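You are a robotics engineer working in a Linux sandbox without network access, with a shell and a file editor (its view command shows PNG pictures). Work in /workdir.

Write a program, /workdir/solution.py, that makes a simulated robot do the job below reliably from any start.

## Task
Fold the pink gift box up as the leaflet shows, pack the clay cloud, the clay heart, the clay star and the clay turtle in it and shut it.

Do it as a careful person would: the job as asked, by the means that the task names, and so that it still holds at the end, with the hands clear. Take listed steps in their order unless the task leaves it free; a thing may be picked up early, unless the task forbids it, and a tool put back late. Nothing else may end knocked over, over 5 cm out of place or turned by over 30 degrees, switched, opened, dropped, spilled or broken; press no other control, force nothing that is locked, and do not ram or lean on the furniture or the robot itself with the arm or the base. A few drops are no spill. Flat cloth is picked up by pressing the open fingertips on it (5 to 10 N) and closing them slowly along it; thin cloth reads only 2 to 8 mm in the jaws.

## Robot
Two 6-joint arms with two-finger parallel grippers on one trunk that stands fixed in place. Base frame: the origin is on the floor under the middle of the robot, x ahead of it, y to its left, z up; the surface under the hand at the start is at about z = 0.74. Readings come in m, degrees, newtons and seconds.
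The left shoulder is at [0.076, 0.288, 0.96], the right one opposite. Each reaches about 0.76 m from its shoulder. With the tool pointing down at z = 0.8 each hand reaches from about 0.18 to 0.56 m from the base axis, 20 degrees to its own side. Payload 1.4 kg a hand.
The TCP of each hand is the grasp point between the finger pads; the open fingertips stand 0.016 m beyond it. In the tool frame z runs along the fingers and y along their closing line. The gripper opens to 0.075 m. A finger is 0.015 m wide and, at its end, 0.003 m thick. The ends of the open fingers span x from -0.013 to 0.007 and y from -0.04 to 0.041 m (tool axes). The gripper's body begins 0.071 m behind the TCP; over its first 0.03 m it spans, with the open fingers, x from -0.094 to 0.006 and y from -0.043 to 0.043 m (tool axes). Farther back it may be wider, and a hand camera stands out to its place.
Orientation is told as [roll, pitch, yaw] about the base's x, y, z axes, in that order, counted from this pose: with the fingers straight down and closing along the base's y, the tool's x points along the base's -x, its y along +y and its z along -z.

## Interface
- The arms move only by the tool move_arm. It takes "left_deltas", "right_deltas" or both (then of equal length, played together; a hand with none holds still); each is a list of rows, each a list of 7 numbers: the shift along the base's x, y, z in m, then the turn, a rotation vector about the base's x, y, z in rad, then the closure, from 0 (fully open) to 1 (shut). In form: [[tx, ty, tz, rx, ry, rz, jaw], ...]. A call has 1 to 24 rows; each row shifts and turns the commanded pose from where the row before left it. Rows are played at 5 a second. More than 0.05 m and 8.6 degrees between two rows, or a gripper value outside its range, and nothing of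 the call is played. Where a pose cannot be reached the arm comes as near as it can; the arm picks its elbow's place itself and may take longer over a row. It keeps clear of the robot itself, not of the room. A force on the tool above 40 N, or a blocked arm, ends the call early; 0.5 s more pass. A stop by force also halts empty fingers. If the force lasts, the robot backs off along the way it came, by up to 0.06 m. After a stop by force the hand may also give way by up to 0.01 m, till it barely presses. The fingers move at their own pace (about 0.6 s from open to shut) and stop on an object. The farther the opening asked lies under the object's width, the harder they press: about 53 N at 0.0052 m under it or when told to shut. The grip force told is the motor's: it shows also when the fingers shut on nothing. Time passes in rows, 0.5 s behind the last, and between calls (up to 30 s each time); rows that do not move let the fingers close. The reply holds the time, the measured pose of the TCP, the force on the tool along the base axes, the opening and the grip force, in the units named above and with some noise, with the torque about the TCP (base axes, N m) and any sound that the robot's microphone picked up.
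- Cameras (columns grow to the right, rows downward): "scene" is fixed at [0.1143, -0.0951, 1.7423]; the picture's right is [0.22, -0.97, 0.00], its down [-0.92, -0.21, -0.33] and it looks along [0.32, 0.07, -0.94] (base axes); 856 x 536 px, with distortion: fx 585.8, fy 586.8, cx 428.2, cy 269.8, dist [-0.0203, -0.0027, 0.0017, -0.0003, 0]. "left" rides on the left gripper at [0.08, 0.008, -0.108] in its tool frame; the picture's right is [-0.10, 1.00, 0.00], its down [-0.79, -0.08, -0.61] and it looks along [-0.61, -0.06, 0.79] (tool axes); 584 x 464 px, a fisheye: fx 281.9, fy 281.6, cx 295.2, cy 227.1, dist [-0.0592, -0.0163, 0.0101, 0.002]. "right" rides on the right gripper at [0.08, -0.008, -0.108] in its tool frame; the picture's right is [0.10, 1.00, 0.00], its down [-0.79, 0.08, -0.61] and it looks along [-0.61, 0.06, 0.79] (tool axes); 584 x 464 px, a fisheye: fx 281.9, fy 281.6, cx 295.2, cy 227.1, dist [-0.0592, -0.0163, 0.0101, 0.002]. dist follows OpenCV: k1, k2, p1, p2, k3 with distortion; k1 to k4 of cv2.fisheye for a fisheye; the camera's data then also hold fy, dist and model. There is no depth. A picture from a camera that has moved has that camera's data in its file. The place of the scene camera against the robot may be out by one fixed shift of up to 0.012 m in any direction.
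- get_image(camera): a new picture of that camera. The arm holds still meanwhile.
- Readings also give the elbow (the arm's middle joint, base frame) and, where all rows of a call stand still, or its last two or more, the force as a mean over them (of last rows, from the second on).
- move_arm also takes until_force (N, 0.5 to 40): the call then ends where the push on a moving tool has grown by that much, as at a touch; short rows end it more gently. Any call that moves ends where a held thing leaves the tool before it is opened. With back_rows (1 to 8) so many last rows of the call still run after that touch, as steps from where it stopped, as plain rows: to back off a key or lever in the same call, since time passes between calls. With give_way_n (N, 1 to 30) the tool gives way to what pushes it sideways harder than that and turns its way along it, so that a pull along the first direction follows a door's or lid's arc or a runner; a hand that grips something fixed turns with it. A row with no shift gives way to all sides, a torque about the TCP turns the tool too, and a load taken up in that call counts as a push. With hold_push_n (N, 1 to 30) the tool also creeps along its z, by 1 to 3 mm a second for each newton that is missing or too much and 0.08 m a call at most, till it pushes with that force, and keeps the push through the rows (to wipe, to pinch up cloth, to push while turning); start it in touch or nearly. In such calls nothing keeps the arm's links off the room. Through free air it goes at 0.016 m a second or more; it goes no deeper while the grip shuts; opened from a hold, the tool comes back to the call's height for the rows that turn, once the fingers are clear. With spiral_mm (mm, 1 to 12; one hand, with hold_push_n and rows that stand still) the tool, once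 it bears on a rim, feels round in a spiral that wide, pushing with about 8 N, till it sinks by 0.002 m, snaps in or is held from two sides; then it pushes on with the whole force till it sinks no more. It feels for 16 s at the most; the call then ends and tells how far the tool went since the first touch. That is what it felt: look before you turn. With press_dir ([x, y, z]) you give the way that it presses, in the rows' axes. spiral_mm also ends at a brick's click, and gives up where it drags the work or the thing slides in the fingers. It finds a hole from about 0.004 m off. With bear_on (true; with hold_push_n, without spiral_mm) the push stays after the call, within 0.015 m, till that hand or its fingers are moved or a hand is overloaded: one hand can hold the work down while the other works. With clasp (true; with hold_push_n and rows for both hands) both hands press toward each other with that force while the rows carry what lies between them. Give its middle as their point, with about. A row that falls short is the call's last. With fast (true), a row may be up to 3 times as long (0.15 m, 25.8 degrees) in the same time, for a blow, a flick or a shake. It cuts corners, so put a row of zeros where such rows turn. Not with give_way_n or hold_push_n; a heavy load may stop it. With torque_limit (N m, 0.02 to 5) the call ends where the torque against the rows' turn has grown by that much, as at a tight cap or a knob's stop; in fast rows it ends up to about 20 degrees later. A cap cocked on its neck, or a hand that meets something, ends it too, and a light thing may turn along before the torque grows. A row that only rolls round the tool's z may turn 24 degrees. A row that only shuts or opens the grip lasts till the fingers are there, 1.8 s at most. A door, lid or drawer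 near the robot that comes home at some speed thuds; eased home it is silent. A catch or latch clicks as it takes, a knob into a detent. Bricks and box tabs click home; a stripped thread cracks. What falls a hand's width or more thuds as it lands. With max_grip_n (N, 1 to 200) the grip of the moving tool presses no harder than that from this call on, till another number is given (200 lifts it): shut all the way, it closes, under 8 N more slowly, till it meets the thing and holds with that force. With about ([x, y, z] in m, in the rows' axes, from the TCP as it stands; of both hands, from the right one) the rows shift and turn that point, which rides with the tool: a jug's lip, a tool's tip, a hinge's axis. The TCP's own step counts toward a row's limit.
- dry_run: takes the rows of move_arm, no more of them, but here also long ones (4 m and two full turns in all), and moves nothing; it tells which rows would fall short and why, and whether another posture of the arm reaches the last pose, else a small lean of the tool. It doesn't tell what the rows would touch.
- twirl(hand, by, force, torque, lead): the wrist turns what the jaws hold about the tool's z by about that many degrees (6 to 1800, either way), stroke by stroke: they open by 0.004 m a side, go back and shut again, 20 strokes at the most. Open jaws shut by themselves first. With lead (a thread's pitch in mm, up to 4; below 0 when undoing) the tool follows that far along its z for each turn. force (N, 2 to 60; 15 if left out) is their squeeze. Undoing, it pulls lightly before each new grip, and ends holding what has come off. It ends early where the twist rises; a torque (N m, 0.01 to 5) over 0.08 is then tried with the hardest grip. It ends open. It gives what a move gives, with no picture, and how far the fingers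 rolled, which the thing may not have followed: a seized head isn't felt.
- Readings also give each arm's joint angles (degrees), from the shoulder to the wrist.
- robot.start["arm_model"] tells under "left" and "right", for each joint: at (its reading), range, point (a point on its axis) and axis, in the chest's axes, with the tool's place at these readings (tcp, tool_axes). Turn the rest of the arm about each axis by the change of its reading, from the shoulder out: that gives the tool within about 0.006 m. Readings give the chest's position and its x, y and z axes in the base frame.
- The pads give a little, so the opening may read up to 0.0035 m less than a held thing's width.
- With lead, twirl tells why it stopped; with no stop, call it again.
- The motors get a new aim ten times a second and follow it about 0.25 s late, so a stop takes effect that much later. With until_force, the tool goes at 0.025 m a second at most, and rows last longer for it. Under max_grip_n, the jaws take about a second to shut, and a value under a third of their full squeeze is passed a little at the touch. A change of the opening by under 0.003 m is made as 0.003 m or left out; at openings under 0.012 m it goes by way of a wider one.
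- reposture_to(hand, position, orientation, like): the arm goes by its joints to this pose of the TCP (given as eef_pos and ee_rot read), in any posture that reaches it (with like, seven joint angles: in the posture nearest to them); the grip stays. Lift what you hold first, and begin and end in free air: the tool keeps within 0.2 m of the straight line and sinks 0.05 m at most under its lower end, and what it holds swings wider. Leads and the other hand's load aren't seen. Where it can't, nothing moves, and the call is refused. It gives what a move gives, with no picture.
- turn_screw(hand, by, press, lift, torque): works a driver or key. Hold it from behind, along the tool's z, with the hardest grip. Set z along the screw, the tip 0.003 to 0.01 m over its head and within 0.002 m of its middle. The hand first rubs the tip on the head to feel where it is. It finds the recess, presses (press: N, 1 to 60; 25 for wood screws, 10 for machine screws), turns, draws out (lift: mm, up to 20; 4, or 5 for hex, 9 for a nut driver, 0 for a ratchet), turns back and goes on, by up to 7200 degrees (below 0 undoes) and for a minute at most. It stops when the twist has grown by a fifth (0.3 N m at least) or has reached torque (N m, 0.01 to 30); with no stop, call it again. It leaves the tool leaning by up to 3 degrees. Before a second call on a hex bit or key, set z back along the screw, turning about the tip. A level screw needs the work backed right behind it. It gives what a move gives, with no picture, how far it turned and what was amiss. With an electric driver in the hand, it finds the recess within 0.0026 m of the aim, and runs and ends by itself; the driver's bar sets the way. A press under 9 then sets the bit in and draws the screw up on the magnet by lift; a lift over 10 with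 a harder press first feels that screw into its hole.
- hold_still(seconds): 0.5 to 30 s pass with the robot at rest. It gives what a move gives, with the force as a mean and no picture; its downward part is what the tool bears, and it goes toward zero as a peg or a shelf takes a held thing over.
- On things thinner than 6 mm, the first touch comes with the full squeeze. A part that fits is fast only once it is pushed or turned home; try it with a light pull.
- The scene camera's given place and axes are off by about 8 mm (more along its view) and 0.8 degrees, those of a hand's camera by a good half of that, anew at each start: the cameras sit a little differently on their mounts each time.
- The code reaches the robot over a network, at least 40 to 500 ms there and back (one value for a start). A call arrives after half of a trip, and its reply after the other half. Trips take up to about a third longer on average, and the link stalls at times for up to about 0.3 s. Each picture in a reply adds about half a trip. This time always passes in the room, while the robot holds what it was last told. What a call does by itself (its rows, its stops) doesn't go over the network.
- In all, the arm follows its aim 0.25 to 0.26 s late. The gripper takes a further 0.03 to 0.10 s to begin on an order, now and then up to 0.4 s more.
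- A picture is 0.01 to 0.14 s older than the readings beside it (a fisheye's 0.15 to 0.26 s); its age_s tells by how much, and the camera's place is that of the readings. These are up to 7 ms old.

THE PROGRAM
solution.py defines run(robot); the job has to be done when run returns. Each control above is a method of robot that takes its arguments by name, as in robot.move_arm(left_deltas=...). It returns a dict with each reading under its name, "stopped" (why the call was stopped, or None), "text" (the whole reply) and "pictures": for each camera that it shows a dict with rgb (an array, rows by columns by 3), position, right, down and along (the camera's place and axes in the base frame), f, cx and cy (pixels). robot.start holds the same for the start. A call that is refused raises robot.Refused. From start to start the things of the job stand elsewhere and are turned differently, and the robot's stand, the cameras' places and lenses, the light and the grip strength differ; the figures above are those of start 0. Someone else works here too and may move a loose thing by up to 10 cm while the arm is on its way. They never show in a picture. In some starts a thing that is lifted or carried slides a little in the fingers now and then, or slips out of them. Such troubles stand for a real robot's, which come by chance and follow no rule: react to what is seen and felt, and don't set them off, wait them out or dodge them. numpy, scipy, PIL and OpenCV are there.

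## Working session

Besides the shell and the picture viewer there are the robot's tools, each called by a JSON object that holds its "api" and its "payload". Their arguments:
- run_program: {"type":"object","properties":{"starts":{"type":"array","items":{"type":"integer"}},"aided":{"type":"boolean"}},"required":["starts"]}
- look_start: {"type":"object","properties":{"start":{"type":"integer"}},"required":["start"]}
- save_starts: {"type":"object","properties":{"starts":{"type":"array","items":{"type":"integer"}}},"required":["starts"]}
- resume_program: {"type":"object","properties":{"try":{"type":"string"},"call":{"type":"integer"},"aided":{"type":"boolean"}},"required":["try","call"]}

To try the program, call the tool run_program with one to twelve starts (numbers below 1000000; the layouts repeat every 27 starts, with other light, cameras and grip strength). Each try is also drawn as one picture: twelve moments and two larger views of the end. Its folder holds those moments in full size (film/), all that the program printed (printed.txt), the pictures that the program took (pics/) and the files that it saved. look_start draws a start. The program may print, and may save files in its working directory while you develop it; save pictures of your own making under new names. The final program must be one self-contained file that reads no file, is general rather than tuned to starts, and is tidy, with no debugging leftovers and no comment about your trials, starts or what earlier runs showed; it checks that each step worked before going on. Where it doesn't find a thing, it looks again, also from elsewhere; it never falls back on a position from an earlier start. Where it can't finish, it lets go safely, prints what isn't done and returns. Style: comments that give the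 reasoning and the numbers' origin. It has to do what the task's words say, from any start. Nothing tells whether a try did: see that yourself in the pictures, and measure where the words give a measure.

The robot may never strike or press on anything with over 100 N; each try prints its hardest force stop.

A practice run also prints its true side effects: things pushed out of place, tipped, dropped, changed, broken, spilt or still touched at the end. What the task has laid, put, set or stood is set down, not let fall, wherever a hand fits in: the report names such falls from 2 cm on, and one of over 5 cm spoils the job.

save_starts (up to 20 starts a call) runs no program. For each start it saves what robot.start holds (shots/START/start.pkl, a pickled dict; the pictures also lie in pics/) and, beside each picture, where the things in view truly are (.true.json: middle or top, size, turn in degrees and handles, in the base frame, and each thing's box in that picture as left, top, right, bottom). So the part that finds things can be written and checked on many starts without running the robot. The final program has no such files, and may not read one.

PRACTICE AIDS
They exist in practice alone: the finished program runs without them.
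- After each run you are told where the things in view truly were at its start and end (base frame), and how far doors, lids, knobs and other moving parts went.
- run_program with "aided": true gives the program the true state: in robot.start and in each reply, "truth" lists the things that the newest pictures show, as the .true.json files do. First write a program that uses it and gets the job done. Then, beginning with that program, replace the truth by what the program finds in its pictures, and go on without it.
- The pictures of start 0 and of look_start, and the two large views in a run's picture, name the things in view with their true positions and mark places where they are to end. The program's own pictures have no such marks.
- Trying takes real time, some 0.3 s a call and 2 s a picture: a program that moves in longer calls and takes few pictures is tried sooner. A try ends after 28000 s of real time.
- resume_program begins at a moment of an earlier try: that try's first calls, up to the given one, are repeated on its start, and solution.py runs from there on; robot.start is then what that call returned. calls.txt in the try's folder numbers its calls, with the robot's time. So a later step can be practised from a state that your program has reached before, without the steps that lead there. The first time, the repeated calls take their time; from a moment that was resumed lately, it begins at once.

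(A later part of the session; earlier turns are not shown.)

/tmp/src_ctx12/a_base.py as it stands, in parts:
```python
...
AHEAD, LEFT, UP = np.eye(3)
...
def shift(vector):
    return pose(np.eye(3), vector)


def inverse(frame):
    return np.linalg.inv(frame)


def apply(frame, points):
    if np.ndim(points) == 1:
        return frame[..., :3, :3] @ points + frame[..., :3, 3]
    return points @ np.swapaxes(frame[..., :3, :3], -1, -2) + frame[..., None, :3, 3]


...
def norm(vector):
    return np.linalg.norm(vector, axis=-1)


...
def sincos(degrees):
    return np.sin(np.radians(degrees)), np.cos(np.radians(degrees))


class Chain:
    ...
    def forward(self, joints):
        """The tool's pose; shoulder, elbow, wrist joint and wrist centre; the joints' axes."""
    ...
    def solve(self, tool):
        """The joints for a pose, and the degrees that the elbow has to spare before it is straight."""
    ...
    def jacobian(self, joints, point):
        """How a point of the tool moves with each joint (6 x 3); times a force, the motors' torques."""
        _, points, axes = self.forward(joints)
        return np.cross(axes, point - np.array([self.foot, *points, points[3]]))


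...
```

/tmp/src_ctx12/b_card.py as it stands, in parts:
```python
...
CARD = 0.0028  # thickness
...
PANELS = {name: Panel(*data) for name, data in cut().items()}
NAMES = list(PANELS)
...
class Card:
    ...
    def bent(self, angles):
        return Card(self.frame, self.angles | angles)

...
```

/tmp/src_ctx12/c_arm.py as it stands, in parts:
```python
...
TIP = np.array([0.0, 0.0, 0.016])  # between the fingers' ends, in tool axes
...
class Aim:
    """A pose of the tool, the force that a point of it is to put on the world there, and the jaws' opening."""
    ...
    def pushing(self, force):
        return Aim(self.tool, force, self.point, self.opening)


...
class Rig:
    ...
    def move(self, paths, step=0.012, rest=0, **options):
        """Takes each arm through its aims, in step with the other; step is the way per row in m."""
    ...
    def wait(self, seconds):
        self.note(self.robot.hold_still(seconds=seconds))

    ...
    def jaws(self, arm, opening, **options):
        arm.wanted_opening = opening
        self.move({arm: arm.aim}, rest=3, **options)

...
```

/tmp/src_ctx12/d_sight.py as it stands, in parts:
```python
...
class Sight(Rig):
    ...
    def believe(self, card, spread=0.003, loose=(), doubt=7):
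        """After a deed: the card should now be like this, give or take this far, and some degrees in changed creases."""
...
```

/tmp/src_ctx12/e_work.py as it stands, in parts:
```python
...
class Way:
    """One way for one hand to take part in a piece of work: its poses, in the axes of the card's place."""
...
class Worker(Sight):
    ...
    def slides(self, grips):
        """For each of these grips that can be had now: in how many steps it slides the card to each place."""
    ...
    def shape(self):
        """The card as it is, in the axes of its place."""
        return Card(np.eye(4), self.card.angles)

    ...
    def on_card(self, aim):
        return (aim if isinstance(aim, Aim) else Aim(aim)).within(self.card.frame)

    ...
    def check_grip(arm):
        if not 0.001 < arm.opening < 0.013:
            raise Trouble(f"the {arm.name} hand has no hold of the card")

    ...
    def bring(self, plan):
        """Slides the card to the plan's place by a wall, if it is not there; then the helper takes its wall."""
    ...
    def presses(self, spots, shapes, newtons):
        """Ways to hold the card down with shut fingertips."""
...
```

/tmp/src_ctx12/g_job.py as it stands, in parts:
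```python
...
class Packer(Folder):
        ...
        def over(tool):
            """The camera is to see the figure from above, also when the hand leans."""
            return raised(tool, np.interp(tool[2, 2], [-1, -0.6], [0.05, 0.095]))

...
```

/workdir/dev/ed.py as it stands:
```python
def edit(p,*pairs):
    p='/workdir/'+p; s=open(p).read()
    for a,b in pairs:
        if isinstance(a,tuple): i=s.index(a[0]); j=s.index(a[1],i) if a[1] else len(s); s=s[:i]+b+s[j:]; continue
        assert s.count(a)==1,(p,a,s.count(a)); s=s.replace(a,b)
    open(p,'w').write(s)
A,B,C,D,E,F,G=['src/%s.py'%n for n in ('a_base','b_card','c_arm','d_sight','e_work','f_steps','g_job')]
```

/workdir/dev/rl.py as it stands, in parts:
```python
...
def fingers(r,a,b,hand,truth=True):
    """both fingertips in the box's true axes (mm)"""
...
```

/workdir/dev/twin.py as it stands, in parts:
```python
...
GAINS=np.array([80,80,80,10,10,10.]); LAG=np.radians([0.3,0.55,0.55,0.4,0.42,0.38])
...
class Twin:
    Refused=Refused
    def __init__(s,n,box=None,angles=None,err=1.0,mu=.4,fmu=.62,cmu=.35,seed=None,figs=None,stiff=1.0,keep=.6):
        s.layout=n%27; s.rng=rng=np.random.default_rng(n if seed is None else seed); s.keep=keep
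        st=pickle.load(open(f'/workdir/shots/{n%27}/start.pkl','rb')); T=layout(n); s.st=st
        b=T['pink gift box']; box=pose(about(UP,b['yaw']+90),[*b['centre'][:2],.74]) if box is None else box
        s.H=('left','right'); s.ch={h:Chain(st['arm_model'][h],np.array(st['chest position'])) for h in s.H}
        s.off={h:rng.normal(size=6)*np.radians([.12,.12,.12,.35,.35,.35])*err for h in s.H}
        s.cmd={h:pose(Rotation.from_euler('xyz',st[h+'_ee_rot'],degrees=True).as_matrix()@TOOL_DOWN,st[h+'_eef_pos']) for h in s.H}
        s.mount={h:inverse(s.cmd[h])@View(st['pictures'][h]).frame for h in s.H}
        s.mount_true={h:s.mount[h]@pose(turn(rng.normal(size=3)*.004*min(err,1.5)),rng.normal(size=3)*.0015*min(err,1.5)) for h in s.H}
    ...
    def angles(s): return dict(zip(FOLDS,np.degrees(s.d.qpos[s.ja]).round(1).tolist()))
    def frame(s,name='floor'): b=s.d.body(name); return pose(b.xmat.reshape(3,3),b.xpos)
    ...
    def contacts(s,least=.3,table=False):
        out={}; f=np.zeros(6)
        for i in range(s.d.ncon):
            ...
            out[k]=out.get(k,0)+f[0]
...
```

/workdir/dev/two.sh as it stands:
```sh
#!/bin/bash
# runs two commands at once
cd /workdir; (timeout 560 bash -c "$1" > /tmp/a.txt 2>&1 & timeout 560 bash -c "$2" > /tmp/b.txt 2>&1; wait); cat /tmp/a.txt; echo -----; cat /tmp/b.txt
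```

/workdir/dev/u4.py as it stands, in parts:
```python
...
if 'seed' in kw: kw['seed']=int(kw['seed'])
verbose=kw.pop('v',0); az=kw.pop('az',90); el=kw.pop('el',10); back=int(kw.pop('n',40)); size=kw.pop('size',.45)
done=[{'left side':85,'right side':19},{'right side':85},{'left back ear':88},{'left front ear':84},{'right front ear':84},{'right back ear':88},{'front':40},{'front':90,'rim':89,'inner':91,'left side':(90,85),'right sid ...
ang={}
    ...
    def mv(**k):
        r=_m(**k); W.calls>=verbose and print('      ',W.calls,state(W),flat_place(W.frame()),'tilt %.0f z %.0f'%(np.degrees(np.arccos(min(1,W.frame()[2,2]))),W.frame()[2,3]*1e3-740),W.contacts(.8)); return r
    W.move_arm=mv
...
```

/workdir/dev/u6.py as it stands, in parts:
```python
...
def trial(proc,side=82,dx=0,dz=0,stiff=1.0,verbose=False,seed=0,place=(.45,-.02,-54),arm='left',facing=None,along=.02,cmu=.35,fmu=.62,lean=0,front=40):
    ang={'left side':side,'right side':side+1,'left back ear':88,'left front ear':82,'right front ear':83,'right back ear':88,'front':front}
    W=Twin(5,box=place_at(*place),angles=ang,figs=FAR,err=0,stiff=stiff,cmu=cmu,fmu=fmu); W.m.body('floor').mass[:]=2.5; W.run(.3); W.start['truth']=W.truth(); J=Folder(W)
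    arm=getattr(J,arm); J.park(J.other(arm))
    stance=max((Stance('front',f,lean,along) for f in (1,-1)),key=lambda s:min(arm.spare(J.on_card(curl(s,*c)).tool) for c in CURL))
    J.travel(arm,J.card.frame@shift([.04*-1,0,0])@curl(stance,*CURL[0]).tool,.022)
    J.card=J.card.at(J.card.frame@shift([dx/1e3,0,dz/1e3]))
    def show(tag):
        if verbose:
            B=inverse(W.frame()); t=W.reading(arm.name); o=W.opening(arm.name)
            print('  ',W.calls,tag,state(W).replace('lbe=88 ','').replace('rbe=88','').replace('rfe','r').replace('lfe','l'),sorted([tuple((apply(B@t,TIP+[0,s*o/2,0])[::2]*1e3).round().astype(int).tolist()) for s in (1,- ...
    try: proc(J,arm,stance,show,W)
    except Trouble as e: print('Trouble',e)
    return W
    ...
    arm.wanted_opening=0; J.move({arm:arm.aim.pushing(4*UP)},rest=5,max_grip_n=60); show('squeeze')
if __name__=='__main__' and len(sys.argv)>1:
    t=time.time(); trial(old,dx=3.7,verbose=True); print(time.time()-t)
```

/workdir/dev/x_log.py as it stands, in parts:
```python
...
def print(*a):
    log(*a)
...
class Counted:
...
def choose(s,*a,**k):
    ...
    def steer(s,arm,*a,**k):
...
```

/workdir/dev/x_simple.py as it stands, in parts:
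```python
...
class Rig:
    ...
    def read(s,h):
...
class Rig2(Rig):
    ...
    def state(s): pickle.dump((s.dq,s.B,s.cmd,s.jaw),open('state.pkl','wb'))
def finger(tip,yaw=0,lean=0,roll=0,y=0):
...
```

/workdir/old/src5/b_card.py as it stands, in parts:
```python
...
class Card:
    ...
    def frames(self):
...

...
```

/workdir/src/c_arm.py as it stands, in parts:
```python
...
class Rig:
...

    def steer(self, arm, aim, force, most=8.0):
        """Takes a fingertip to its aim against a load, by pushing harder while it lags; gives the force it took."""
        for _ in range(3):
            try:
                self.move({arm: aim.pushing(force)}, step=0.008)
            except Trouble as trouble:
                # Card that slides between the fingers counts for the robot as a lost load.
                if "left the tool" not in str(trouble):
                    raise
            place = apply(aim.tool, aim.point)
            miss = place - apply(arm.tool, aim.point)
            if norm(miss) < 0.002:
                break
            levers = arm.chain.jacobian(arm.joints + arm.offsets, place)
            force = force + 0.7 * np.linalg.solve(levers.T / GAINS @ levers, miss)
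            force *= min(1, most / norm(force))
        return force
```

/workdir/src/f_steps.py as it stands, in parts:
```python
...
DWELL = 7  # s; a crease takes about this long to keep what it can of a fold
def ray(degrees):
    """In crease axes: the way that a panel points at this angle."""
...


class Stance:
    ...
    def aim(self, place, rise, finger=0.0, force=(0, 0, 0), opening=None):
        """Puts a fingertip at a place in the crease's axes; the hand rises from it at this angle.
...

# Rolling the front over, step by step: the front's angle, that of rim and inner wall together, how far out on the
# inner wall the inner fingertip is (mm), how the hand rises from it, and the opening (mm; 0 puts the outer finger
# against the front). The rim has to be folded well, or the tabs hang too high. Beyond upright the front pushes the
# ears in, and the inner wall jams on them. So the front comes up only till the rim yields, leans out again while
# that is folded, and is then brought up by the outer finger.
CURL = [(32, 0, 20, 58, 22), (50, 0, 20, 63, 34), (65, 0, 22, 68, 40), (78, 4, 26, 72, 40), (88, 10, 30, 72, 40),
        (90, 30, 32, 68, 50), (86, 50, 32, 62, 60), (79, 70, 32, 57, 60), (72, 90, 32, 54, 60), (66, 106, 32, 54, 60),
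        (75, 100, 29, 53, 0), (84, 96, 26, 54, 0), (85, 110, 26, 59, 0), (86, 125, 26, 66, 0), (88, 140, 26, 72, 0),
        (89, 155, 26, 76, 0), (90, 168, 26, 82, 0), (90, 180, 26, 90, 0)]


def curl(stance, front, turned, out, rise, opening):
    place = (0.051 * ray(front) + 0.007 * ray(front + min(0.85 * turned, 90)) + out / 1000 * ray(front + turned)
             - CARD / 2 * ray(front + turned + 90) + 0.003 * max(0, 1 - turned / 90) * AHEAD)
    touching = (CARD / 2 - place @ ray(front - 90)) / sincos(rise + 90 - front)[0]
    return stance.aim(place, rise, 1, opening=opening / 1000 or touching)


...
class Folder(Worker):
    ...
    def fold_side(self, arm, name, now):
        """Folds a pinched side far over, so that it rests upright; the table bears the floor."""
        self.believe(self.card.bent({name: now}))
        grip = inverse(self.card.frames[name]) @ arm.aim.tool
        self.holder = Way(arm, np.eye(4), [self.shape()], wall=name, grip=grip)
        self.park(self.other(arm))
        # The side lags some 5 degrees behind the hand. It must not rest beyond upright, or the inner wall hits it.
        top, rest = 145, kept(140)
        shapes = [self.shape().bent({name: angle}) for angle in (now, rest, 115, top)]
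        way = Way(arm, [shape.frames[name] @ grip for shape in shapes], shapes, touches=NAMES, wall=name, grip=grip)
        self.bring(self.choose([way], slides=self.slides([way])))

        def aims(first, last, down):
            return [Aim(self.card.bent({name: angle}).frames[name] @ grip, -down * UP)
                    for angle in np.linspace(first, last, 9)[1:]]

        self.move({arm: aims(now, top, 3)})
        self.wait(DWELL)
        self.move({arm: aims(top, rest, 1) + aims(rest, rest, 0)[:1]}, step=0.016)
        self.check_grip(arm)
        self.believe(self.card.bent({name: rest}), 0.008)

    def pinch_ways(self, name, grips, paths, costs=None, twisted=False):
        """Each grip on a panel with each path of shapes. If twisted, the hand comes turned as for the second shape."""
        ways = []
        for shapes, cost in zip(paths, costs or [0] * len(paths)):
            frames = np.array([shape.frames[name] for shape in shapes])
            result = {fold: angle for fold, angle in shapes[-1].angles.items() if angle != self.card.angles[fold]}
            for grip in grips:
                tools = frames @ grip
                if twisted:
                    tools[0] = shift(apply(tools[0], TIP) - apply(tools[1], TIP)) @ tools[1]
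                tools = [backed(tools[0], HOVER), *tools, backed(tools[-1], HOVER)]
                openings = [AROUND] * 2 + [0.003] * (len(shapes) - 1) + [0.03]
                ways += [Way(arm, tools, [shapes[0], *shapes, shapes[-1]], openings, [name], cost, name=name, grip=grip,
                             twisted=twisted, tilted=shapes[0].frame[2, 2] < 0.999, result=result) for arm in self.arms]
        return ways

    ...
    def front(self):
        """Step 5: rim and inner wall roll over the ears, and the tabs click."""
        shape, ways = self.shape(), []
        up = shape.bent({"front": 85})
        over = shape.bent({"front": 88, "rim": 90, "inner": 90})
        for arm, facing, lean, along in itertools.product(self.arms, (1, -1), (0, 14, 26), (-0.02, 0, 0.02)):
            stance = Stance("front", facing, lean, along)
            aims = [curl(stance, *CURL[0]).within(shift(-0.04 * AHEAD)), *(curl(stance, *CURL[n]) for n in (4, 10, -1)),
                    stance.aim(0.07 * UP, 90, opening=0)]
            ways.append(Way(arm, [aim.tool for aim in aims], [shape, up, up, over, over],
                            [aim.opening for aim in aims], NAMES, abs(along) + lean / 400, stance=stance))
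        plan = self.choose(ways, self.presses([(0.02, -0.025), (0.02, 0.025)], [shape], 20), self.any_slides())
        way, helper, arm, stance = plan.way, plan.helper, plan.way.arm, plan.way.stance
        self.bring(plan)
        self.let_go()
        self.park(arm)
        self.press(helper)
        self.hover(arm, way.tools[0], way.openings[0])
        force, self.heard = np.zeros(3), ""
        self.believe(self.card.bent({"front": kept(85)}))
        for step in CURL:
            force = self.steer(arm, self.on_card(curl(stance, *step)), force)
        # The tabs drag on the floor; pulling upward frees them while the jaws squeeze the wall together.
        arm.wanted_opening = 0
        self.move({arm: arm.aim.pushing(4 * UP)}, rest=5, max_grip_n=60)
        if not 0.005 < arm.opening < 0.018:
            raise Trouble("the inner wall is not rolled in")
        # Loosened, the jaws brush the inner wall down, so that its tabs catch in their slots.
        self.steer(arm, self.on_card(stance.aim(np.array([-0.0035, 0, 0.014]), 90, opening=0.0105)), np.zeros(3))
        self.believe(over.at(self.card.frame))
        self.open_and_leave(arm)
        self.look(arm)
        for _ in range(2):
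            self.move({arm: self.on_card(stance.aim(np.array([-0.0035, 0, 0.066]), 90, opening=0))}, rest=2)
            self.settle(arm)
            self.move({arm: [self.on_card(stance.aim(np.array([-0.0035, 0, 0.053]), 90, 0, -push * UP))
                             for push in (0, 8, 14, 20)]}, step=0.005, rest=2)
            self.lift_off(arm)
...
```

```bash
cd /workdir; cat > /tmp/t1.py <<'EOF'
exec(open('/workdir/dev/u6.py').read().replace("len(sys.argv)>1","0"))
k=int(sys.argv[1])
trial(old,dx=3.7,verbose=True,side=81,**[dict(stiff=1.2,cmu=.35),dict(stiff=1.1,cmu=.7)][k])
EOF
dev/two.sh "python /tmp/t1.py 0" "python /tmp/t1.py 1" | cut -c1-250 | grep -v "^   [0-9] \|^   1[0-9] "
```

```text
   20 (90, 30, 32, 68, 50) front=92 rim=18 inner=13 ls=81 l=95 rs=82 r=96  [(-109, 70), (-63, 89)] [ 6.3 -1.7] {'lfinger-1|inner': 7.4, 'front|lfe': 3.6, 'front|rfe': 3.9}
   23 (86, 50, 32, 62, 60) front=92 rim=28 inner=14 ls=81 l=97 rs=82 r=98  [(-107, 56), (-54, 84)] [ 7.1 -3.6] {'lfinger-1|inner': 7.1, 'front|lfe': 3.5, 'front|rfe': 4.1}
   26 (79, 70, 32, 57, 60) front=92 rim=35 inner=14 ls=81 l=97 rs=82 r=97  [(-100, 46), (-51, 80)] [ 6.2 -5. ] {'lfinger-1|inner': 7.3, 'front|lfe': 2.5, 'front|rfe': 3.5}
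   29 (72, 90, 32, 54, 60) front=92 rim=41 inner=15 ls=81 l=98 rs=82 r=97  [(-95, 39), (-48, 76)] [ 4.3 -6.7] {'lfinger-1|inner': 8.0, 'front|rfe': 2.8, 'inner|lfe': 0.9}
   32 (66, 106, 32, 54, 60) front=91 rim=46 inner=16 ls=82 l=97 rs=82 r=97  [(-93, 34), (-46, 73)] [ 1.6 -7.7] {'lfinger-1|inner': 8.3}
   35 (75, 100, 29, 53, 0) front=92 rim=52 inner=15 ls=83 l=98 rs=84 r=98  [(-82, 42), (-50, 67)] [ 2.5 -7.5] {'front|lfinger1': 2.0, 'lfinger-1|inner': 9.7, 'front|lfe': 1.1, 'front|rfe': 2.4, 'rim|lfe': 1.2, 'rim|rfe': 1.2}
   38 (84, 96, 26, 54, 0) front=92 rim=55 inner=15 ls=83 l=99 rs=84 r=98  [(-82, 42), (-49, 66)] [ 4.6 -6.6] {'front|lfinger1': 8.9, 'lfinger-1|inner': 9.5, 'front|lfe': 3.5, 'front|rfe': 4.4, 'rim|lfe': 0.9, 'rim|rfe': 0.9, 'inner|lfe': 1.4}
   41 (85, 110, 26, 59, 0) front=92 rim=59 inner=19 ls=84 l=100 rs=84 r=100  [(-81, 42), (-50, 61)] [ 4.9 -6.3] {'front|lfinger1': 7.7, 'lfinger-1|inner': 11.8, 'front|lfe': 5.6, 'front|rfe': 6.1, 'rim|lfe': 1.3, 'rim|rfe': 1.6, 'inner|lfe': 5.0, 'in
   44 (86, 125, 26, 66, 0) front=92 rim=67 inner=22 ls=86 l=100 rs=86 r=100  [(-82, 42), (-51, 56)] [ 4.5 -6.6] {'front|lfinger1': 14.7, 'lfinger-1|inner': 14.5, 'front|lfe': 4.3, 'front|rfe': 4.3, 'inner|lfe': 5.5, 'inner|rfe': 5.7}
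   47 (88, 140, 26, 72, 0) front=91 rim=78 inner=24 ls=88 l=96 rs=88 r=96  [(-82, 42), (-54, 51)] [ 4.  -6.9] {'front|lfinger1': 17.5, 'lfinger-1|inner': 14.5, 'front|lfe': 2.8, 'front|rfe': 2.8, 'rim|lfe': 1.6, 'rim|rfe': 1.5, 'inner|lfe': 2.5, 'inn
   50 (89, 155, 26, 76, 0) front=91 rim=90 inner=22 ls=90 l=94 rs=90 r=94  [(-82, 42), (-59, 47)] [ 3.5 -7.1] {'front|lfinger1': 19.6, 'lfinger-1|inner': 16.3, 'front|lfe': 1.7, 'front|rfe': 1.7, 'rim|lfe': 2.3, 'rim|rfe': 2.0}
   53 (90, 168, 26, 82, 0) front=91 rim=98 inner=29 ls=90 l=90 rs=90 r=90  [(-82, 42), (-63, 44)] [ 3.  -7.4] {'front|lfinger1': 27.6, 'lfinger-1|inner': 24.2, 'front|lfe': 1.8, 'front|rfe': 1.2, 'rim|lfe': 15.0, 'rim|rfe': 15.0}
   56 (90, 180, 26, 90, 0) front=91 rim=99 inner=55 ls=90 l=90 rs=90 r=90  [(-82, 42), (-68, 42)] [ 2.3 -7.6] {'front|lfinger1': 30.4, 'lfinger-1|inner': 28.4, 'front|lfe': 2.6, 'front|rfe': 2.6, 'rim|lfe': 17.2, 'rim|rfe': 17.3}
   57 squeeze front=91 rim=97 inner=67 ls=90 l=90 rs=90 r=90  [(-82, 42), (-70, 42)] [0. 4.] {'front|lfinger1': 54.0, 'lfinger-1|inner': 55.5, 'floor|tab1': 9.9, 'floor|tab-1': 9.9, 'rim|lfe': 10.7, 'rim|rfe': 10.7}
-----
   20 (90, 30, 32, 68, 50) front=92 rim=17 inner=13 ls=81 l=95 rs=82 r=96  [(-109, 70), (-63, 88)] [ 5.9 -1.4] {'lfinger-1|inner': 6.8, 'front|lfe': 3.3, 'front|rfe': 3.6}
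   23 (86, 50, 32, 62, 60) front=92 rim=29 inner=14 ls=81 l=97 rs=82 r=97  [(-106, 56), (-54, 85)] [ 7.2 -3.4] {'lfinger-1|inner': 6.5, 'front|lfe': 3.3, 'front|rfe': 3.8}
   26 (79, 70, 32, 57, 60) front=92 rim=35 inner=15 ls=81 l=96 rs=82 r=96  [(-98, 47), (-49, 81)] [ 5.6 -4.5] {'lfinger-1|inner': 6.3, 'front|lfe': 1.4, 'front|rfe': 3.4}
   29 (72, 90, 32, 54, 60) front=92 rim=40 inner=16 ls=81 l=97 rs=82 r=96  [(-93, 40), (-46, 78)] [ 3.7 -7. ] {'lfinger-1|inner': 7.0, 'front|rfe': 1.2, 'rim|lfe': 1.1, 'rim|rfe': 0.9}
   32 (66, 106, 32, 54, 60) front=88 rim=49 inner=20 ls=82 l=93 rs=82 r=92  [(-93, 34), (-47, 73)] [ 0.6 -7.8] {'lfinger-1|inner': 8.1, 'inner|lfe': 1.6}
   35 (75, 100, 29, 53, 0) front=92 rim=52 inner=17 ls=83 l=99 rs=83 r=98  [(-82, 41), (-50, 66)] [ 1.7 -7.8] {'front|lfinger1': 2.4, 'lfinger-1|inner': 9.0, 'front|rfe': 1.6, 'rim|rfe': 1.3, 'inner|lfe': 1.6, 'inner|rfe': 1.0}
   38 (84, 96, 26, 54, 0) front=92 rim=53 inner=18 ls=83 l=100 rs=83 r=99  [(-81, 41), (-49, 65)] [ 4.3 -6.8] {'front|lfinger1': 6.5, 'lfinger-1|inner': 9.7, 'front|lfe': 2.8, 'front|rfe': 6.7, 'rim|rfe': 2.9, 'inner|lfe': 3.8, 'inner|rfe': 2.6}
   41 (85, 110, 26, 59, 0) front=92 rim=54 inner=30 ls=83 l=99 rs=83 r=98  [(-81, 40), (-50, 60)] [ 4.9 -6.3] {'front|lfinger1': 2.8, 'lfinger-1|inner': 12.8, 'front|lfe': 4.3, 'front|rfe': 8.8, 'rim|lfe': 2.9, 'rim|rfe': 5.6, 'inner|lfe': 15.4, 'inn
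   44 (86, 125, 26, 66, 0) front=92 rim=49 inner=47 ls=82 l=98 rs=83 r=98  [(-82, 41), (-51, 55)] [ 4.5 -6.6] {'front|lfinger1': 7.9, 'lfinger-1|inner': 17.2, 'front|lfe': 4.9, 'front|rfe': 8.7, 'rim|lfe': 3.0, 'rim|rfe': 2.4, 'inner|lfe': 30.7, 'inn
   47 (88, 140, 26, 72, 0) front=92 rim=41 inner=68 ls=82 l=96 rs=83 r=95  [(-82, 41), (-53, 51)] [ 4.  -6.9] {'front|lfinger1': 21.3, 'lfinger-1|inner': 16.9, 'front|rfe': 1.8, 'rim|lfe': 7.0, 'rim|rfe': 2.0, 'inner|lfe': 29.9, 'inner|rfe': 4.0}
   50 (89, 155, 26, 76, 0) front=91 rim=36 inner=87 ls=82 l=94 rs=83 r=94  [(-82, 41), (-58, 47)] [ 3.5 -7.1] {'front|lfinger1': 25.5, 'lfinger-1|inner': 21.7, 'rim|lfe': 28.5, 'rim|rfe': 8.0, 'inner|lfe': 45.1, 'inner|rfe': 12.1}
   53 (90, 168, 26, 82, 0) front=88 rim=35 inner=104 ls=82 l=89 rs=83 r=89  [(-84, 41), (-64, 44)] [ 3.1 -7.3] {'front|lfinger1': 29.7, 'lfinger-1|inner': 28.7, 'front|rfe': 1.5, 'rim|lfe': 59.9, 'rim|rfe': 41.4, 'inner|lfe': 60.6, 'inner|rfe': 41.8}
   56 (90, 180, 26, 90, 0) front=90 rim=34 inner=118 ls=82 l=90 rs=83 r=90  [(-83, 41), (-67, 41)] [ 2.4 -7.6] {'front|lfinger1': 38.1, 'lfinger-1|inner': 33.4, 'rim|lfe': 77.6, 'rim|rfe': 62.9, 'inner|lfe': 75.1, 'inner|rfe': 63.7}
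   57 squeeze front=89 rim=36 inner=132 ls=82 l=89 rs=83 r=89  [(-84, 41), (-73, 41)] [0. 4.] {'front|lfinger1': 54.8, 'lfinger-1|inner': 46.0, 'rim|lfe': 81.9, 'rim|rfe': 72.9, 'inner|lfe': 105.2, 'inner|rfe': 92.7}
```

```bash
cd /workdir; cat > /tmp/t1.py <<'EOF'
exec(open('/workdir/dev/u6.py').read().replace("len(sys.argv)>1","0"))
T1=[(32, 0, 20, 58, 22), (50, 0, 20, 63, 34), (65, 0, 22, 68, 40), (78, 4, 26, 72, 40), (90, 12, 32, 74, 40),
    (91,32,35,72,50),(91,52,35,70,55),(90,72,34,68,55),(88,92,33,66,55),(85,108,32,66,55),(86,122,32,68,0),(87,138,32,72,0),(88,154,32,78,0),(89,168,32,84,0),(90,180,32,90,0)]
def make(T,most=13):
    def proc(J,arm,stance,show,W):
        force=np.zeros(3); W.top=0
        for step in T:
            force=J.steer(arm,J.on_card(curl(stance,*step)),force,most); show(step); W.top=max(W.top,W.angles()['rim'])
        W.before=state(W); arm.wanted_opening=0; J.move({arm:arm.aim.pushing(2*UP)},rest=5,max_grip_n=30); show('squeeze')
    return proc
def summary(T,**k):
    W=trial(make(T),**k); a=W.angles(); print(k,'top rim %.0f end %.0f/%.0f/%.0f sides %.0f %.0f'%(W.top,a['front'],a['rim'],a['inner'],a['left side'],a['right side']),'LATCH' if W.latched else '',W.calls,flush=True)
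if __name__=='__main__':
  k=int(sys.argv[1])
  if k==0: trial(make(T1),dx=0,side=87,cmu=.7,stiff=1.1,verbose=True)
  for side in ((81,85),(87,90))[k]:
    for dx,dz in ((4,0),(-4,0),(0,3),(0,-3)): summary(T1,side=side,dx=dx,dz=dz,cmu=.7,stiff=1.1)
EOF
dev/two.sh "python /tmp/t1.py 0" "python /tmp/t1.py 1" | cut -c1-250 | grep -v "^   [0-9] \|^   1[0-3] "
```

```text
   14 (78, 4, 26, 72, 40) front=74 rim=7 inner=6 ls=86 l=87 rs=87 r=88  [(-141, 70), (-103, 82)] [2.1 1. ] {'lfinger-1|inner': 2.3, 'tab-1|lfinger-1': 0.8}
   17 (90, 12, 32, 74, 40) front=90 rim=7 inner=6 ls=86 l=89 rs=88 r=89  [(-116, 80), (-78, 91)] [3.5 1.1] {'lfinger-1|inner': 3.2}
   20 (91, 32, 35, 72, 50) front=91 rim=18 inner=13 ls=87 l=91 rs=88 r=90  [(-110, 74), (-63, 89)] [ 6.1 -1.9] {'lfinger-1|inner': 7.0, 'front|lfe': 3.4, 'front|rfe': 3.6}
   22 (91, 52, 35, 70, 55) front=91 rim=37 inner=15 ls=87 l=92 rs=88 r=91  [(-102, 61), (-51, 80)] [ 7.1 -3. ] {'lfinger-1|inner': 7.0, 'front|lfe': 3.7, 'front|rfe': 4.3}
   25 (90, 72, 34, 68, 55) front=91 rim=50 inner=16 ls=87 l=92 rs=88 r=91  [(-85, 53), (-35, 75)] [ 5.3 -3.8] {'lfinger-1|inner': 5.5, 'front|lfe': 1.8, 'front|rfe': 2.3, 'rim|lfe': 1.8, 'rim|rfe': 1.2}
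   28 (88, 92, 33, 66, 55) front=91 rim=59 inner=18 ls=87 l=92 rs=88 r=91  [(-82, 41), (-33, 66)] [ 4.9 -8.6] {'front|lfinger1': 4.0, 'lfinger-1|inner': 6.2, 'front|rfe': 0.9, 'rim|lfe': 1.6, 'rim|rfe': 1.6}
   31 (85, 108, 32, 66, 55) front=84 rim=83 inner=22 ls=89 l=89 rs=89 r=89  [(-89, 25), (-39, 49)] [ 0.3 -8.2] {'lfinger-1|inner': 6.8, 'front|lfe': 1.0, 'inner|lfe': 1.3}
   34 (86, 122, 32, 68, 0) front=83 rim=79 inner=42 ls=89 l=89 rs=90 r=89  [(-86, 27), (-50, 42)] [-0.6 -8.5] {'front|lfinger1': 6.0, 'lfinger-1|inner': 9.7, 'inner|lfe': 6.0, 'inner|rfe': 4.5}
   37 (87, 138, 32, 72, 0) front=84 rim=72 inner=65 ls=90 l=89 rs=90 r=89  [(-85, 23), (-53, 34)] [  2.1 -12.6] {'front|lfinger1': 9.0, 'lfinger-1|inner': 11.7, 'inner|lfe': 10.3, 'inner|rfe': 10.1}
   40 (88, 154, 32, 78, 0) front=88 rim=88 inner=70 ls=90 l=89 rs=90 r=89  [(-83, 13), (-59, 18)] [-0.4 -7.1] {'front|lfinger1': 3.9, 'lfinger-1|inner': 6.8, 'inner|lfe': 2.6, 'inner|rfe': 2.6}
   43 (89, 168, 32, 84, 0) front=88 rim=90 inner=78 ls=90 l=89 rs=90 r=89  [(-83, 14), (-66, 16)] [-3.3 -0.3] {'front|lfinger1': 3.8, 'lfinger-1|inner': 7.3, 'rim|lfe': 1.8, 'rim|rfe': 1.0, 'inner|lfe': 3.7, 'inner|rfe': 3.6}
   46 (90, 180, 32, 90, 0) front=89 rim=89 inner=92 ls=90 l=89 rs=90 r=89  [(-84, 19), (-74, 19)] [-4.   2.4] {'lfinger-1|inner': 4.0}
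   47 squeeze front=90 rim=89 inner=91 ls=90 l=89 rs=90 r=89  [(-83, 19), (-73, 19)] [0. 2.] {'front|lfinger1': 29.9, 'lfinger-1|inner': 30.6}
{'side': 81, 'dx': 4, 'dz': 0, 'cmu': 0.7, 'stiff': 1.1} top rim 46 end 89/25/120 sides 81 82  48
{'side': 81, 'dx': -4, 'dz': 0, 'cmu': 0.7, 'stiff': 1.1} top rim 48 end 89/25/117 sides 83 81  46
{'side': 81, 'dx': 0, 'dz': 3, 'cmu': 0.7, 'stiff': 1.1} top rim 49 end 90/46/132 sides 87 85  48
{'side': 81, 'dx': 0, 'dz': -3, 'cmu': 0.7, 'stiff': 1.1} top rim 48 end 90/38/140 sides 80 80  46
{'side': 85, 'dx': 4, 'dz': 0, 'cmu': 0.7, 'stiff': 1.1} top rim 94 end 90/89/92 sides 90 90 LATCH 48
{'side': 85, 'dx': -4, 'dz': 0, 'cmu': 0.7, 'stiff': 1.1} top rim 89 end 90/89/91 sides 90 90 LATCH 46
{'side': 85, 'dx': 0, 'dz': 3, 'cmu': 0.7, 'stiff': 1.1} top rim 91 end 90/89/92 sides 90 90 LATCH 45
{'side': 85, 'dx': 0, 'dz': -3, 'cmu': 0.7, 'stiff': 1.1} top rim 93 end 90/89/92 sides 90 90 LATCH 46
-----
{'side': 87, 'dx': 4, 'dz': 0, 'cmu': 0.7, 'stiff': 1.1} top rim 94 end 90/89/92 sides 90 90 LATCH 48
{'side': 87, 'dx': -4, 'dz': 0, 'cmu': 0.7, 'stiff': 1.1} top rim 89 end 89/89/91 sides 90 90 LATCH 45
{'side': 87, 'dx': 0, 'dz': 3, 'cmu': 0.7, 'stiff': 1.1} top rim 91 end 90/89/92 sides 90 90 LATCH 46
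{'side': 87, 'dx': 0, 'dz': -3, 'cmu': 0.7, 'stiff': 1.1} top rim 89 end 90/89/91 sides 90 90 LATCH 44
{'side': 90, 'dx': 4, 'dz': 0, 'cmu': 0.7, 'stiff': 1.1} top rim 94 end 90/89/91 sides 90 91 LATCH 48
{'side': 90, 'dx': -4, 'dz': 0, 'cmu': 0.7, 'stiff': 1.1} top rim 89 end 89/89/91 sides 90 91 LATCH 46
{'side': 90, 'dx': 0, 'dz': 3, 'cmu': 0.7, 'stiff': 1.1} top rim 89 end 90/89/92 sides 90 91 LATCH 48
{'side': 90, 'dx': 0, 'dz': -3, 'cmu': 0.7, 'stiff': 1.1} top rim 91 end 90/89/91 sides 90 91 LATCH 46
```

```bash
cd /workdir; cp -r src /tmp/src_ctx13; cat > /tmp/e1.py <<'EOF'
exec(open('/workdir/dev/ed.py').read())
edit(C,(("    def steer(self, arm, aim, force",None),'''    def loosely(self, arm, aims, **options):
        """A move in which card slides between the fingers. The robot stops at that as at a lost load; then go on."""
        other = self.other(arm)
        paths, hold = {arm: aims}, other.aim
        for left in (2, 1, 0):
            try:
                return self.move(paths, **options)
            except Trouble as trouble:
                if "left the tool" not in str(trouble) or not left:
                    raise
                paths = {arm: aims[-1] if isinstance(aims, list) else aims, other: hold}

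    def steer(self, arm, aim, force, most=13.0):
        """Takes a fingertip to its aim against a load, by pushing harder while it lags; gives the force it took."""
        for _ in range(3):
            self.loosely(arm, aim.pushing(force), step=0.008)
            place = apply(aim.tool, aim.point)
            miss = place - apply(arm.tool, aim.point)
            if norm(miss) < 0.002:
                break
            levers = arm.chain.jacobian(arm.joints + arm.offsets, place)
            force = force + 0.7 * np.linalg.solve(levers.T / GAINS @ levers, miss)
            force *= min(1, most / norm(force))
        return force
'''))
edit(F,(("# Rolling the front over, step by step","def curl("),'''# Rolling the front over, step by step: the front's angle, that of rim and inner wall together, how far out on the
# inner wall the inner fingertip is (mm), how the hand rises from it, and the opening (mm; 0 puts the outer finger
# against the front). The front comes up till it meets the ears; then the rim yields, having the longer lever, till
# it lies on them; last the inner wall folds down between the closing jaws.
CURL = [(32, 0, 20, 58, 22), (50, 0, 20, 63, 34), (65, 0, 22, 68, 40), (78, 4, 26, 70, 40), (90, 12, 32, 70, 40),
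        (91, 32, 35, 68, 50), (91, 52, 35, 66, 55), (90, 72, 34, 64, 57), (88, 92, 33, 62, 57), (85, 108, 32, 62, 57),
        (86, 122, 32, 64, 0), (87, 138, 32, 70, 0), (88, 154, 32, 76, 0), (89, 168, 32, 83, 0), (90, 180, 32, 90, 0)]


'''),
(("        # The side lags some 5 degrees","    def pinch_ways"),'''        top, deepest, rest = 141, 152, 90
        shapes = [self.shape().bent({name: angle}) for angle in (now, rest, 115, top)]
        way = Way(arm, [shape.frames[name] @ grip for shape in shapes], shapes, touches=NAMES, wall=name, grip=grip)
        self.bring(self.choose([way], slides=self.slides([way])))

        def aims(first, last, down):
            return [Aim(self.card.bent({name: angle}).frames[name] @ grip, -down * UP, opening=0)
                    for angle in np.linspace(first, last, 9)[1:]]

        self.move({arm: aims(now, top, 3)})
        # The hand's body can go no lower, but a side that leans out lifts its ears into the rim's way. So the jaws
        # open a little, and the upper fingertip presses the side on, till its free edge lies on the lower finger.
        corners = apply(inverse(PANELS[name].axes) @ grip, TIP + np.outer([-0.009, 0.006], AHEAD))
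        out, axes = corners[:, 0].min(), self.card.frame @ PANELS[name].axes
        opening = CARD + (0.051 - out) * sincos(deepest - top)[0]
        lower = out * (ray(deepest) - ray(top)) + (opening - CARD) / 2 * ray(top + 90)
        self.loosely(arm, Aim(shift(axes[:3, :3] @ lower) @ arm.aim.tool, axes[:3, :3] @ (15 * ray(deepest + 104)),
                              opening=opening), step=0.003, rest=2)
        self.wait(DWELL)
        back = aims(top, rest, 1)
        self.loosely(arm, back[0], step=0.004, rest=2)
        self.move({arm: back[1:] + aims(rest, rest, 0)[:1]}, step=0.016)
        self.check_grip(arm)
        self.believe(self.card.bent({name: rest}), 0.008)

'''),
(("        # Loosened, the jaws brush","        self.believe(over.at"),""),
("*(curl(stance, *CURL[n]) for n in (4, 10, -1))","*(curl(stance, *CURL[n]) for n in (4, 9, -1))"),
("self.presses([(0.02, -0.025), (0.02, 0.025)], [shape], 20)","self.presses(list(itertools.product((0.02, 0.04), (-0.025, 0.025))), [shape], 20)"),
("""        arm.wanted_opening = 0
        self.move({arm: arm.aim.pushing(4 * UP)}, rest=5, max_grip_n=60)""","""        arm.wanted_opening = 0
        self.loosely(arm, arm.aim.pushing(4 * UP), rest=5, max_grip_n=60)"""),
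)
EOF
python /tmp/e1.py; sed -i "s/done=\[{'left side':85,'right side':19},{'right side':85}/done=[{'left side':89,'right side':19},{'right side':89}/; s/(90,85)/(90,89)/g" dev/u4.py; sed -i 's/cmu=.35,seed=None/cmu=.65,seed=None/' dev/twin.py; dev/two.sh "python dev/u4.py 5 0 1 .37 .04 -13 v=1 | tail -42" "python dev/u4.py 5 7 7 .43 -.02 -44" | cut -c1-250
```

```text
       14 back=11 lid=4 ls=10 rs=36 rw=6 [  0.366   0.025 -12.905] tilt 37 z 46 {'left side|left finger1': 9.5, 'right side|right finger-1': 16.2}
       15 back=3 rs=12 [  0.37    0.042 -12.78 ] tilt 13 z 17 {'right side|right finger-1': 11.6}
       16 back=3 rs=12 [  0.37    0.042 -12.779] tilt 13 z 17 {'right side|right finger-1': 14.1}
       17 rs=6 [  0.37    0.043 -12.783] tilt 6 z 7 {'right side|right finger-1': 13.8}
       18  [  0.37    0.043 -12.774] tilt 1 z 1 {'table|left finger1': 9.8, 'right side|right finger-1': 14.2}
       19  [  0.37    0.043 -12.785] tilt 1 z 1 {'table|left finger1': 7.3, 'left side|left finger1': 9.1, 'left side|left finger-1': 2.0, 'right side|right finger-1': 15.3}
       20 back=6 rs=22 [  0.369   0.037 -12.836] tilt 22 z 30 {'left side|left finger1': 10.3, 'right side|right finger-1': 16.4}
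       21 back=12 lid=5 ls=8 rs=38 rw=6 [  0.367   0.027 -12.854] tilt 39 z 49 {'left side|left finger1': 9.5, 'right side|right finger-1': 16.0}
       22 back=16 lid=7 ls=16 rs=51 rw=9 [  0.363   0.016 -12.751] tilt 52 z 63 {'left side|left finger1': 9.1, 'right side|right finger-1': 16.3, 'back|right back ear': 1.0}
       24 back=6 rs=19 [  0.37    0.039 -12.981] tilt 19 z 26 {'right side|right finger-1': 15.4}
       25 back=6 rs=19 [  0.37    0.04  -12.994] tilt 19 z 25 {'right side|right finger-1': 16.1}
       26 back=5 rs=19 [  0.37    0.04  -13.001] tilt 19 z 25 {'right side|right finger-1': 16.2}
       27 back=6 rs=19 [  0.37    0.039 -13.001] tilt 19 z 26 {'left side|left finger1': 46.8, 'left side|left finger-1': 46.5, 'right side|right finger-1': 14.7}
       28 rs=25 [  0.372   0.042 -12.914] tilt 17 z 31 {'left side|left finger1': 29.5, 'left side|left finger-1': 23.1}
       29 ls=47 rs=25 [  0.369   0.041 -11.895] tilt 6 z 8 {'left side|left finger1': 46.7, 'left side|left finger-1': 48.2}
       30 ls=47 rs=25 [  0.369   0.045 -12.349] tilt 6 z 8 {'left side|left finger1': 45.7, 'left side|left finger-1': 46.4}
    plan  left [  0.37   0.04 -13.  ] score 1.00 [1.0, 1.0] cost 0.00 None 2.5s
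       31 ls=124 rs=25 [  0.37    0.007 -10.526] tilt 11 z 15 {'left side|left finger1': 52.9, 'floor|left finger-1': 317.6, 'left side|left finger-1': 376.0, 'front|left front ear': 1.4, 'back|left back ear': 1.8}
       32 ls=126 rs=25 [ 0.367 -0.    -9.669] tilt 0 z -0 {'left side|left finger1': 18.6, 'floor|left finger-1': 131.9, 'left side|left finger-1': 145.8, 'front|left front ear': 2.5}
       34 ls=128 rs=25 [  0.368   0.019 -11.336] tilt 5 z 6 {'left side|left finger1': 47.1, 'left side|left finger-1': 46.6, 'front|left front ear': 3.5}
       35 ls=84 rs=25 [  0.367   0.037 -13.286] tilt 6 z 11 {'left side|left finger1': 14.2, 'left side|left finger-1': 19.9}
side1  0-35 t=93 [  0.367   0.037 -13.286] ls=84 rs=25 
    plan right side right [ 0.37  0.04 -3.  ] score 0.94 [1.0, 1.0, 1.0] cost 0.00 ('left side', 0) 0.6s
       37 ls=84 rs=25 [ 0.368  0.038 -2.797] tilt 6 z 13 {'left side|left finger1': 13.6, 'left side|left finger-1': 19.3}
       38 ls=86 rs=25 [ 0.359  0.042 -2.571] tilt 5 z 9 {'left side|left finger1': 11.8, 'left side|left finger-1': 16.9}
       39 ls=86 rs=25 [ 0.357  0.043 -2.796] tilt 5 z 8 {'left side|left finger1': 46.7, 'left side|left finger-1': 46.6}
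       41 ls=86 rs=25 [ 0.357  0.043 -2.792] tilt 5 z 8 {'left side|left finger1': 46.6, 'left side|left finger-1': 46.5}
       42 ls=87 rs=36 [ 0.358  0.041 -2.518] tilt 4 z 8 {'left side|left finger1': 13.8, 'left side|left finger-1': 19.2, 'right side|right finger1': 22.6, 'right side|right finger-1': 27.4}
       43 ls=93 rs=56 [ 0.359  0.044 -2.506] tilt 3 z 11 {'left side|left finger1': 13.6, 'left side|left finger-1': 26.3, 'right side|right finger1': 58.2, 'right side|right finger-1': 52.0}
       44 ls=90 rs=59 [ 0.355  0.039 -2.991] tilt 4 z 7 {'left side|left finger1': 47.0, 'left side|left finger-1': 11.5, 'right side|right finger1': 27.4, 'right side|right finger-1': 58.5}
       45 ls=86 rs=62 [ 0.356  0.037 -3.526] tilt 7 z 11 {'left side|left finger1': 33.7, 'left side|left finger-1': 12.2, 'right side|right finger1': 40.9, 'right side|right finger-1': 54.4}
       46 ls=75 rs=56 [ 0.349  0.032 -3.674] tilt 1 z 1 {'right side|right finger1': 45.0, 'right side|right finger-1': 48.0}
       47 ls=75 rs=56 [ 0.348  0.03  -3.875] tilt 1 z 2 {'right side|right finger1': 40.1, 'right side|right finger-1': 41.1}
       48 ls=75 rs=54 [ 0.346  0.026 -4.278] tilt 2 z 3 {'right side|right finger1': 3.9, 'right side|right finger-1': 7.1}
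    plan  right [ 0.35  0.   17.  ] score 0.91 [1.0, 1.0] cost 0.00 None 0.1s
       49 ls=75 rs=46 [ 0.338 -0.012 16.215] tilt 7 z 11 {'right side|right finger1': 5.5, 'right side|right finger-1': 4.1}
       50 ls=75 rs=134 rfe=-4 [ 0.333  0.023 14.367] tilt 4 z 5 {'right side|right finger1': 11.6, 'right side|right finger-1': 11.4, 'front|right front ear': 10.4}
       51 ls=75 rs=130 [ 0.331  0.029 14.075] tilt 0 z -0 {'floor|right finger1': 49.5, 'right side|right finger1': 36.7, 'right side|right finger-1': 10.2, 'front|right front ear': 5.1}
       53 ls=75 rs=129 [ 0.335  0.01  15.535] tilt 5 z 6 {'right side|right finger1': 33.1, 'right side|right finger-1': 30.4, 'front|right front ear': 10.9}
       54 ls=75 rs=86 [ 0.331 -0.007 17.468] tilt 4 z 6 {'right side|right finger1': 46.7, 'right side|right finger-1': 46.8}
side2  35-54 t=136 [ 0.331 -0.007 17.468] ls=75 rs=86 
wall 28.765384674072266
-----
    plan  left [  0.45  -0.02 -54.  ] score 0.80 [1.0, 1.0, 0.92] cost 0.02 (None, 0.04) 12.3s
front  0-71 t=91 [  0.451  -0.021 -54.333] front=90 rim=89 inner=91 ls=90 lfe=90 lbe=88 rs=90 rfe=90 rbe=88 
wall 29.20361614227295
```

```bash
cd /workdir; python - <<'EOF'
import re
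s=open('/workdir/dev/u4.py').read()
s=s.replace("W.contacts(.8)); return r","W.contacts(.8),*([(apply(inverse(W.frame(TIPIN)@PANELS[TIPIN].axes)@W.ch[h].forward(W.d.qpos[W.qa[h]])[0],TIP)*1e3).round() for h in W.H if h+'_deltas' in k] if TIPIN else [])); return r").replace("verbose=kw.pop","TIPIN=os.environ.get('TIPIN'); verbose=kw.pop")
open('/workdir/dev/u4.py','w').write(s)
EOF
export TIPIN="left side"; dev/two.sh "python dev/u4.py 5 0 0 .37 .04 -13 v=24 cmu=.35" "python dev/u4.py 5 0 0 .37 .04 -13 v=24" | cut -c1-280
```

```text
       24 back=6 rs=19 [  0.37    0.039 -12.811] tilt 20 z 26 {'right side|right finger-1': 15.5} [59. -6. 34.] [-171.    2.   13.]
       25 back=6 rs=19 [  0.37    0.039 -12.825] tilt 19 z 26 {'right side|right finger-1': 16.2} [67. 10. -2.]
       26 back=6 rs=19 [  0.37    0.039 -12.831] tilt 19 z 26 {'right side|right finger-1': 16.2} [23. -0. -0.]
       27 back=6 rs=19 [  0.37    0.039 -12.837] tilt 19 z 26 {'left side|left finger1': 46.7, 'left side|left finger-1': 46.4, 'right side|right finger-1': 16.1} [23. -0.  0.]
       28 rs=25 [  0.371   0.041 -12.808] tilt 17 z 31 {'left side|left finger1': 20.9, 'left side|left finger-1': 26.2} [-176.    2.   28.]
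       29 ls=47 rs=25 [  0.367   0.04  -12.46 ] tilt 6 z 7 {'left side|left finger1': 46.0, 'left side|left finger-1': 47.3} [13. -1. -0.]
       30 ls=48 rs=25 [  0.368   0.044 -12.393] tilt 6 z 8 {'left side|left finger1': 22.9, 'left side|left finger-1': 30.8} [-120.   39.  482.]
    plan  left [  0.37   0.04 -13.  ] score 1.00 [1.0, 1.0] cost 0.00 None 2.9s
       31 ls=127 rs=25 [  0.368   0.008 -10.092] tilt 8 z 11 {'left side|left finger1': 53.2, 'floor|left finger-1': 391.2, 'left side|left finger-1': 467.5, 'front|left front ear': 3.4} [ 6. -3. -1.]
       32 ls=127 rs=25 [ 0.367  0.002 -8.911] tilt 0 z -0 {'left side|left finger1': 17.6, 'floor|left finger-1': 118.9, 'left side|left finger-1': 130.7, 'front|left front ear': 3.2} [ 8. -3. -3.]
       34 ls=128 rs=26 [  0.368   0.019 -11.026] tilt 5 z 6 {'left side|left finger1': 47.1, 'left side|left finger-1': 46.5, 'front|left front ear': 3.3} [ 7. -3. -0.]
       35 ls=83 rs=25 [  0.367   0.037 -13.279] tilt 6 z 11 {'left side|left finger1': 18.3, 'left side|left finger-1': 12.7} [ 8. -3.  0.]
side1  0-35 t=93 [  0.367   0.037 -13.279] ls=83 rs=25 
wall 17.661985874176025
-----
       24 back=6 rs=19 [  0.37    0.039 -12.981] tilt 19 z 26 {'right side|right finger-1': 15.4} [59. -5. 35.] [-171.    2.   15.]
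       25 back=6 rs=19 [  0.37    0.04  -12.994] tilt 19 z 25 {'right side|right finger-1': 16.1} [66. 11. -2.]
       26 back=5 rs=19 [  0.37    0.04  -13.001] tilt 19 z 25 {'right side|right finger-1': 16.2} [23.  0.  0.]
       27 back=6 rs=19 [  0.37    0.039 -13.001] tilt 19 z 26 {'left side|left finger1': 46.8, 'left side|left finger-1': 46.5, 'right side|right finger-1': 14.7} [23.  0.  0.]
       28 rs=25 [  0.372   0.042 -12.914] tilt 17 z 31 {'left side|left finger1': 29.5, 'left side|left finger-1': 23.1} [-176.    2.   33.]
       29 ls=47 rs=25 [  0.369   0.041 -11.895] tilt 6 z 8 {'left side|left finger1': 46.7, 'left side|left finger-1': 48.2} [12.  0. -0.]
       30 ls=47 rs=25 [  0.369   0.045 -12.349] tilt 6 z 8 {'left side|left finger1': 45.7, 'left side|left finger-1': 46.4} [-117.   40.  483.]
    plan  left [  0.37   0.04 -13.  ] score 1.00 [1.0, 1.0] cost 0.00 None 2.8s
       31 ls=124 rs=25 [  0.37    0.007 -10.526] tilt 11 z 15 {'left side|left finger1': 52.9, 'floor|left finger-1': 317.6, 'left side|left finger-1': 376.0, 'front|left front ear': 1.4, 'back|left back ear': 1.8} [ 6. -2. -0.]
       32 ls=126 rs=25 [ 0.367 -0.    -9.669] tilt 0 z -0 {'left side|left finger1': 18.6, 'floor|left finger-1': 131.9, 'left side|left finger-1': 145.8, 'front|left front ear': 2.5} [ 7. -2. -3.]
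       34 ls=128 rs=25 [  0.368   0.019 -11.336] tilt 5 z 6 {'left side|left finger1': 47.1, 'left side|left finger-1': 46.6, 'front|left front ear': 3.5} [ 7. -2. -0.]
       35 ls=84 rs=25 [  0.367   0.037 -13.286] tilt 6 z 11 {'left side|left finger1': 14.2, 'left side|left finger-1': 19.9} [ 9. -3. -0.]
side1  0-35 t=93 [  0.367   0.037 -13.286] ls=84 rs=25 
wall 20.399343013763428
```

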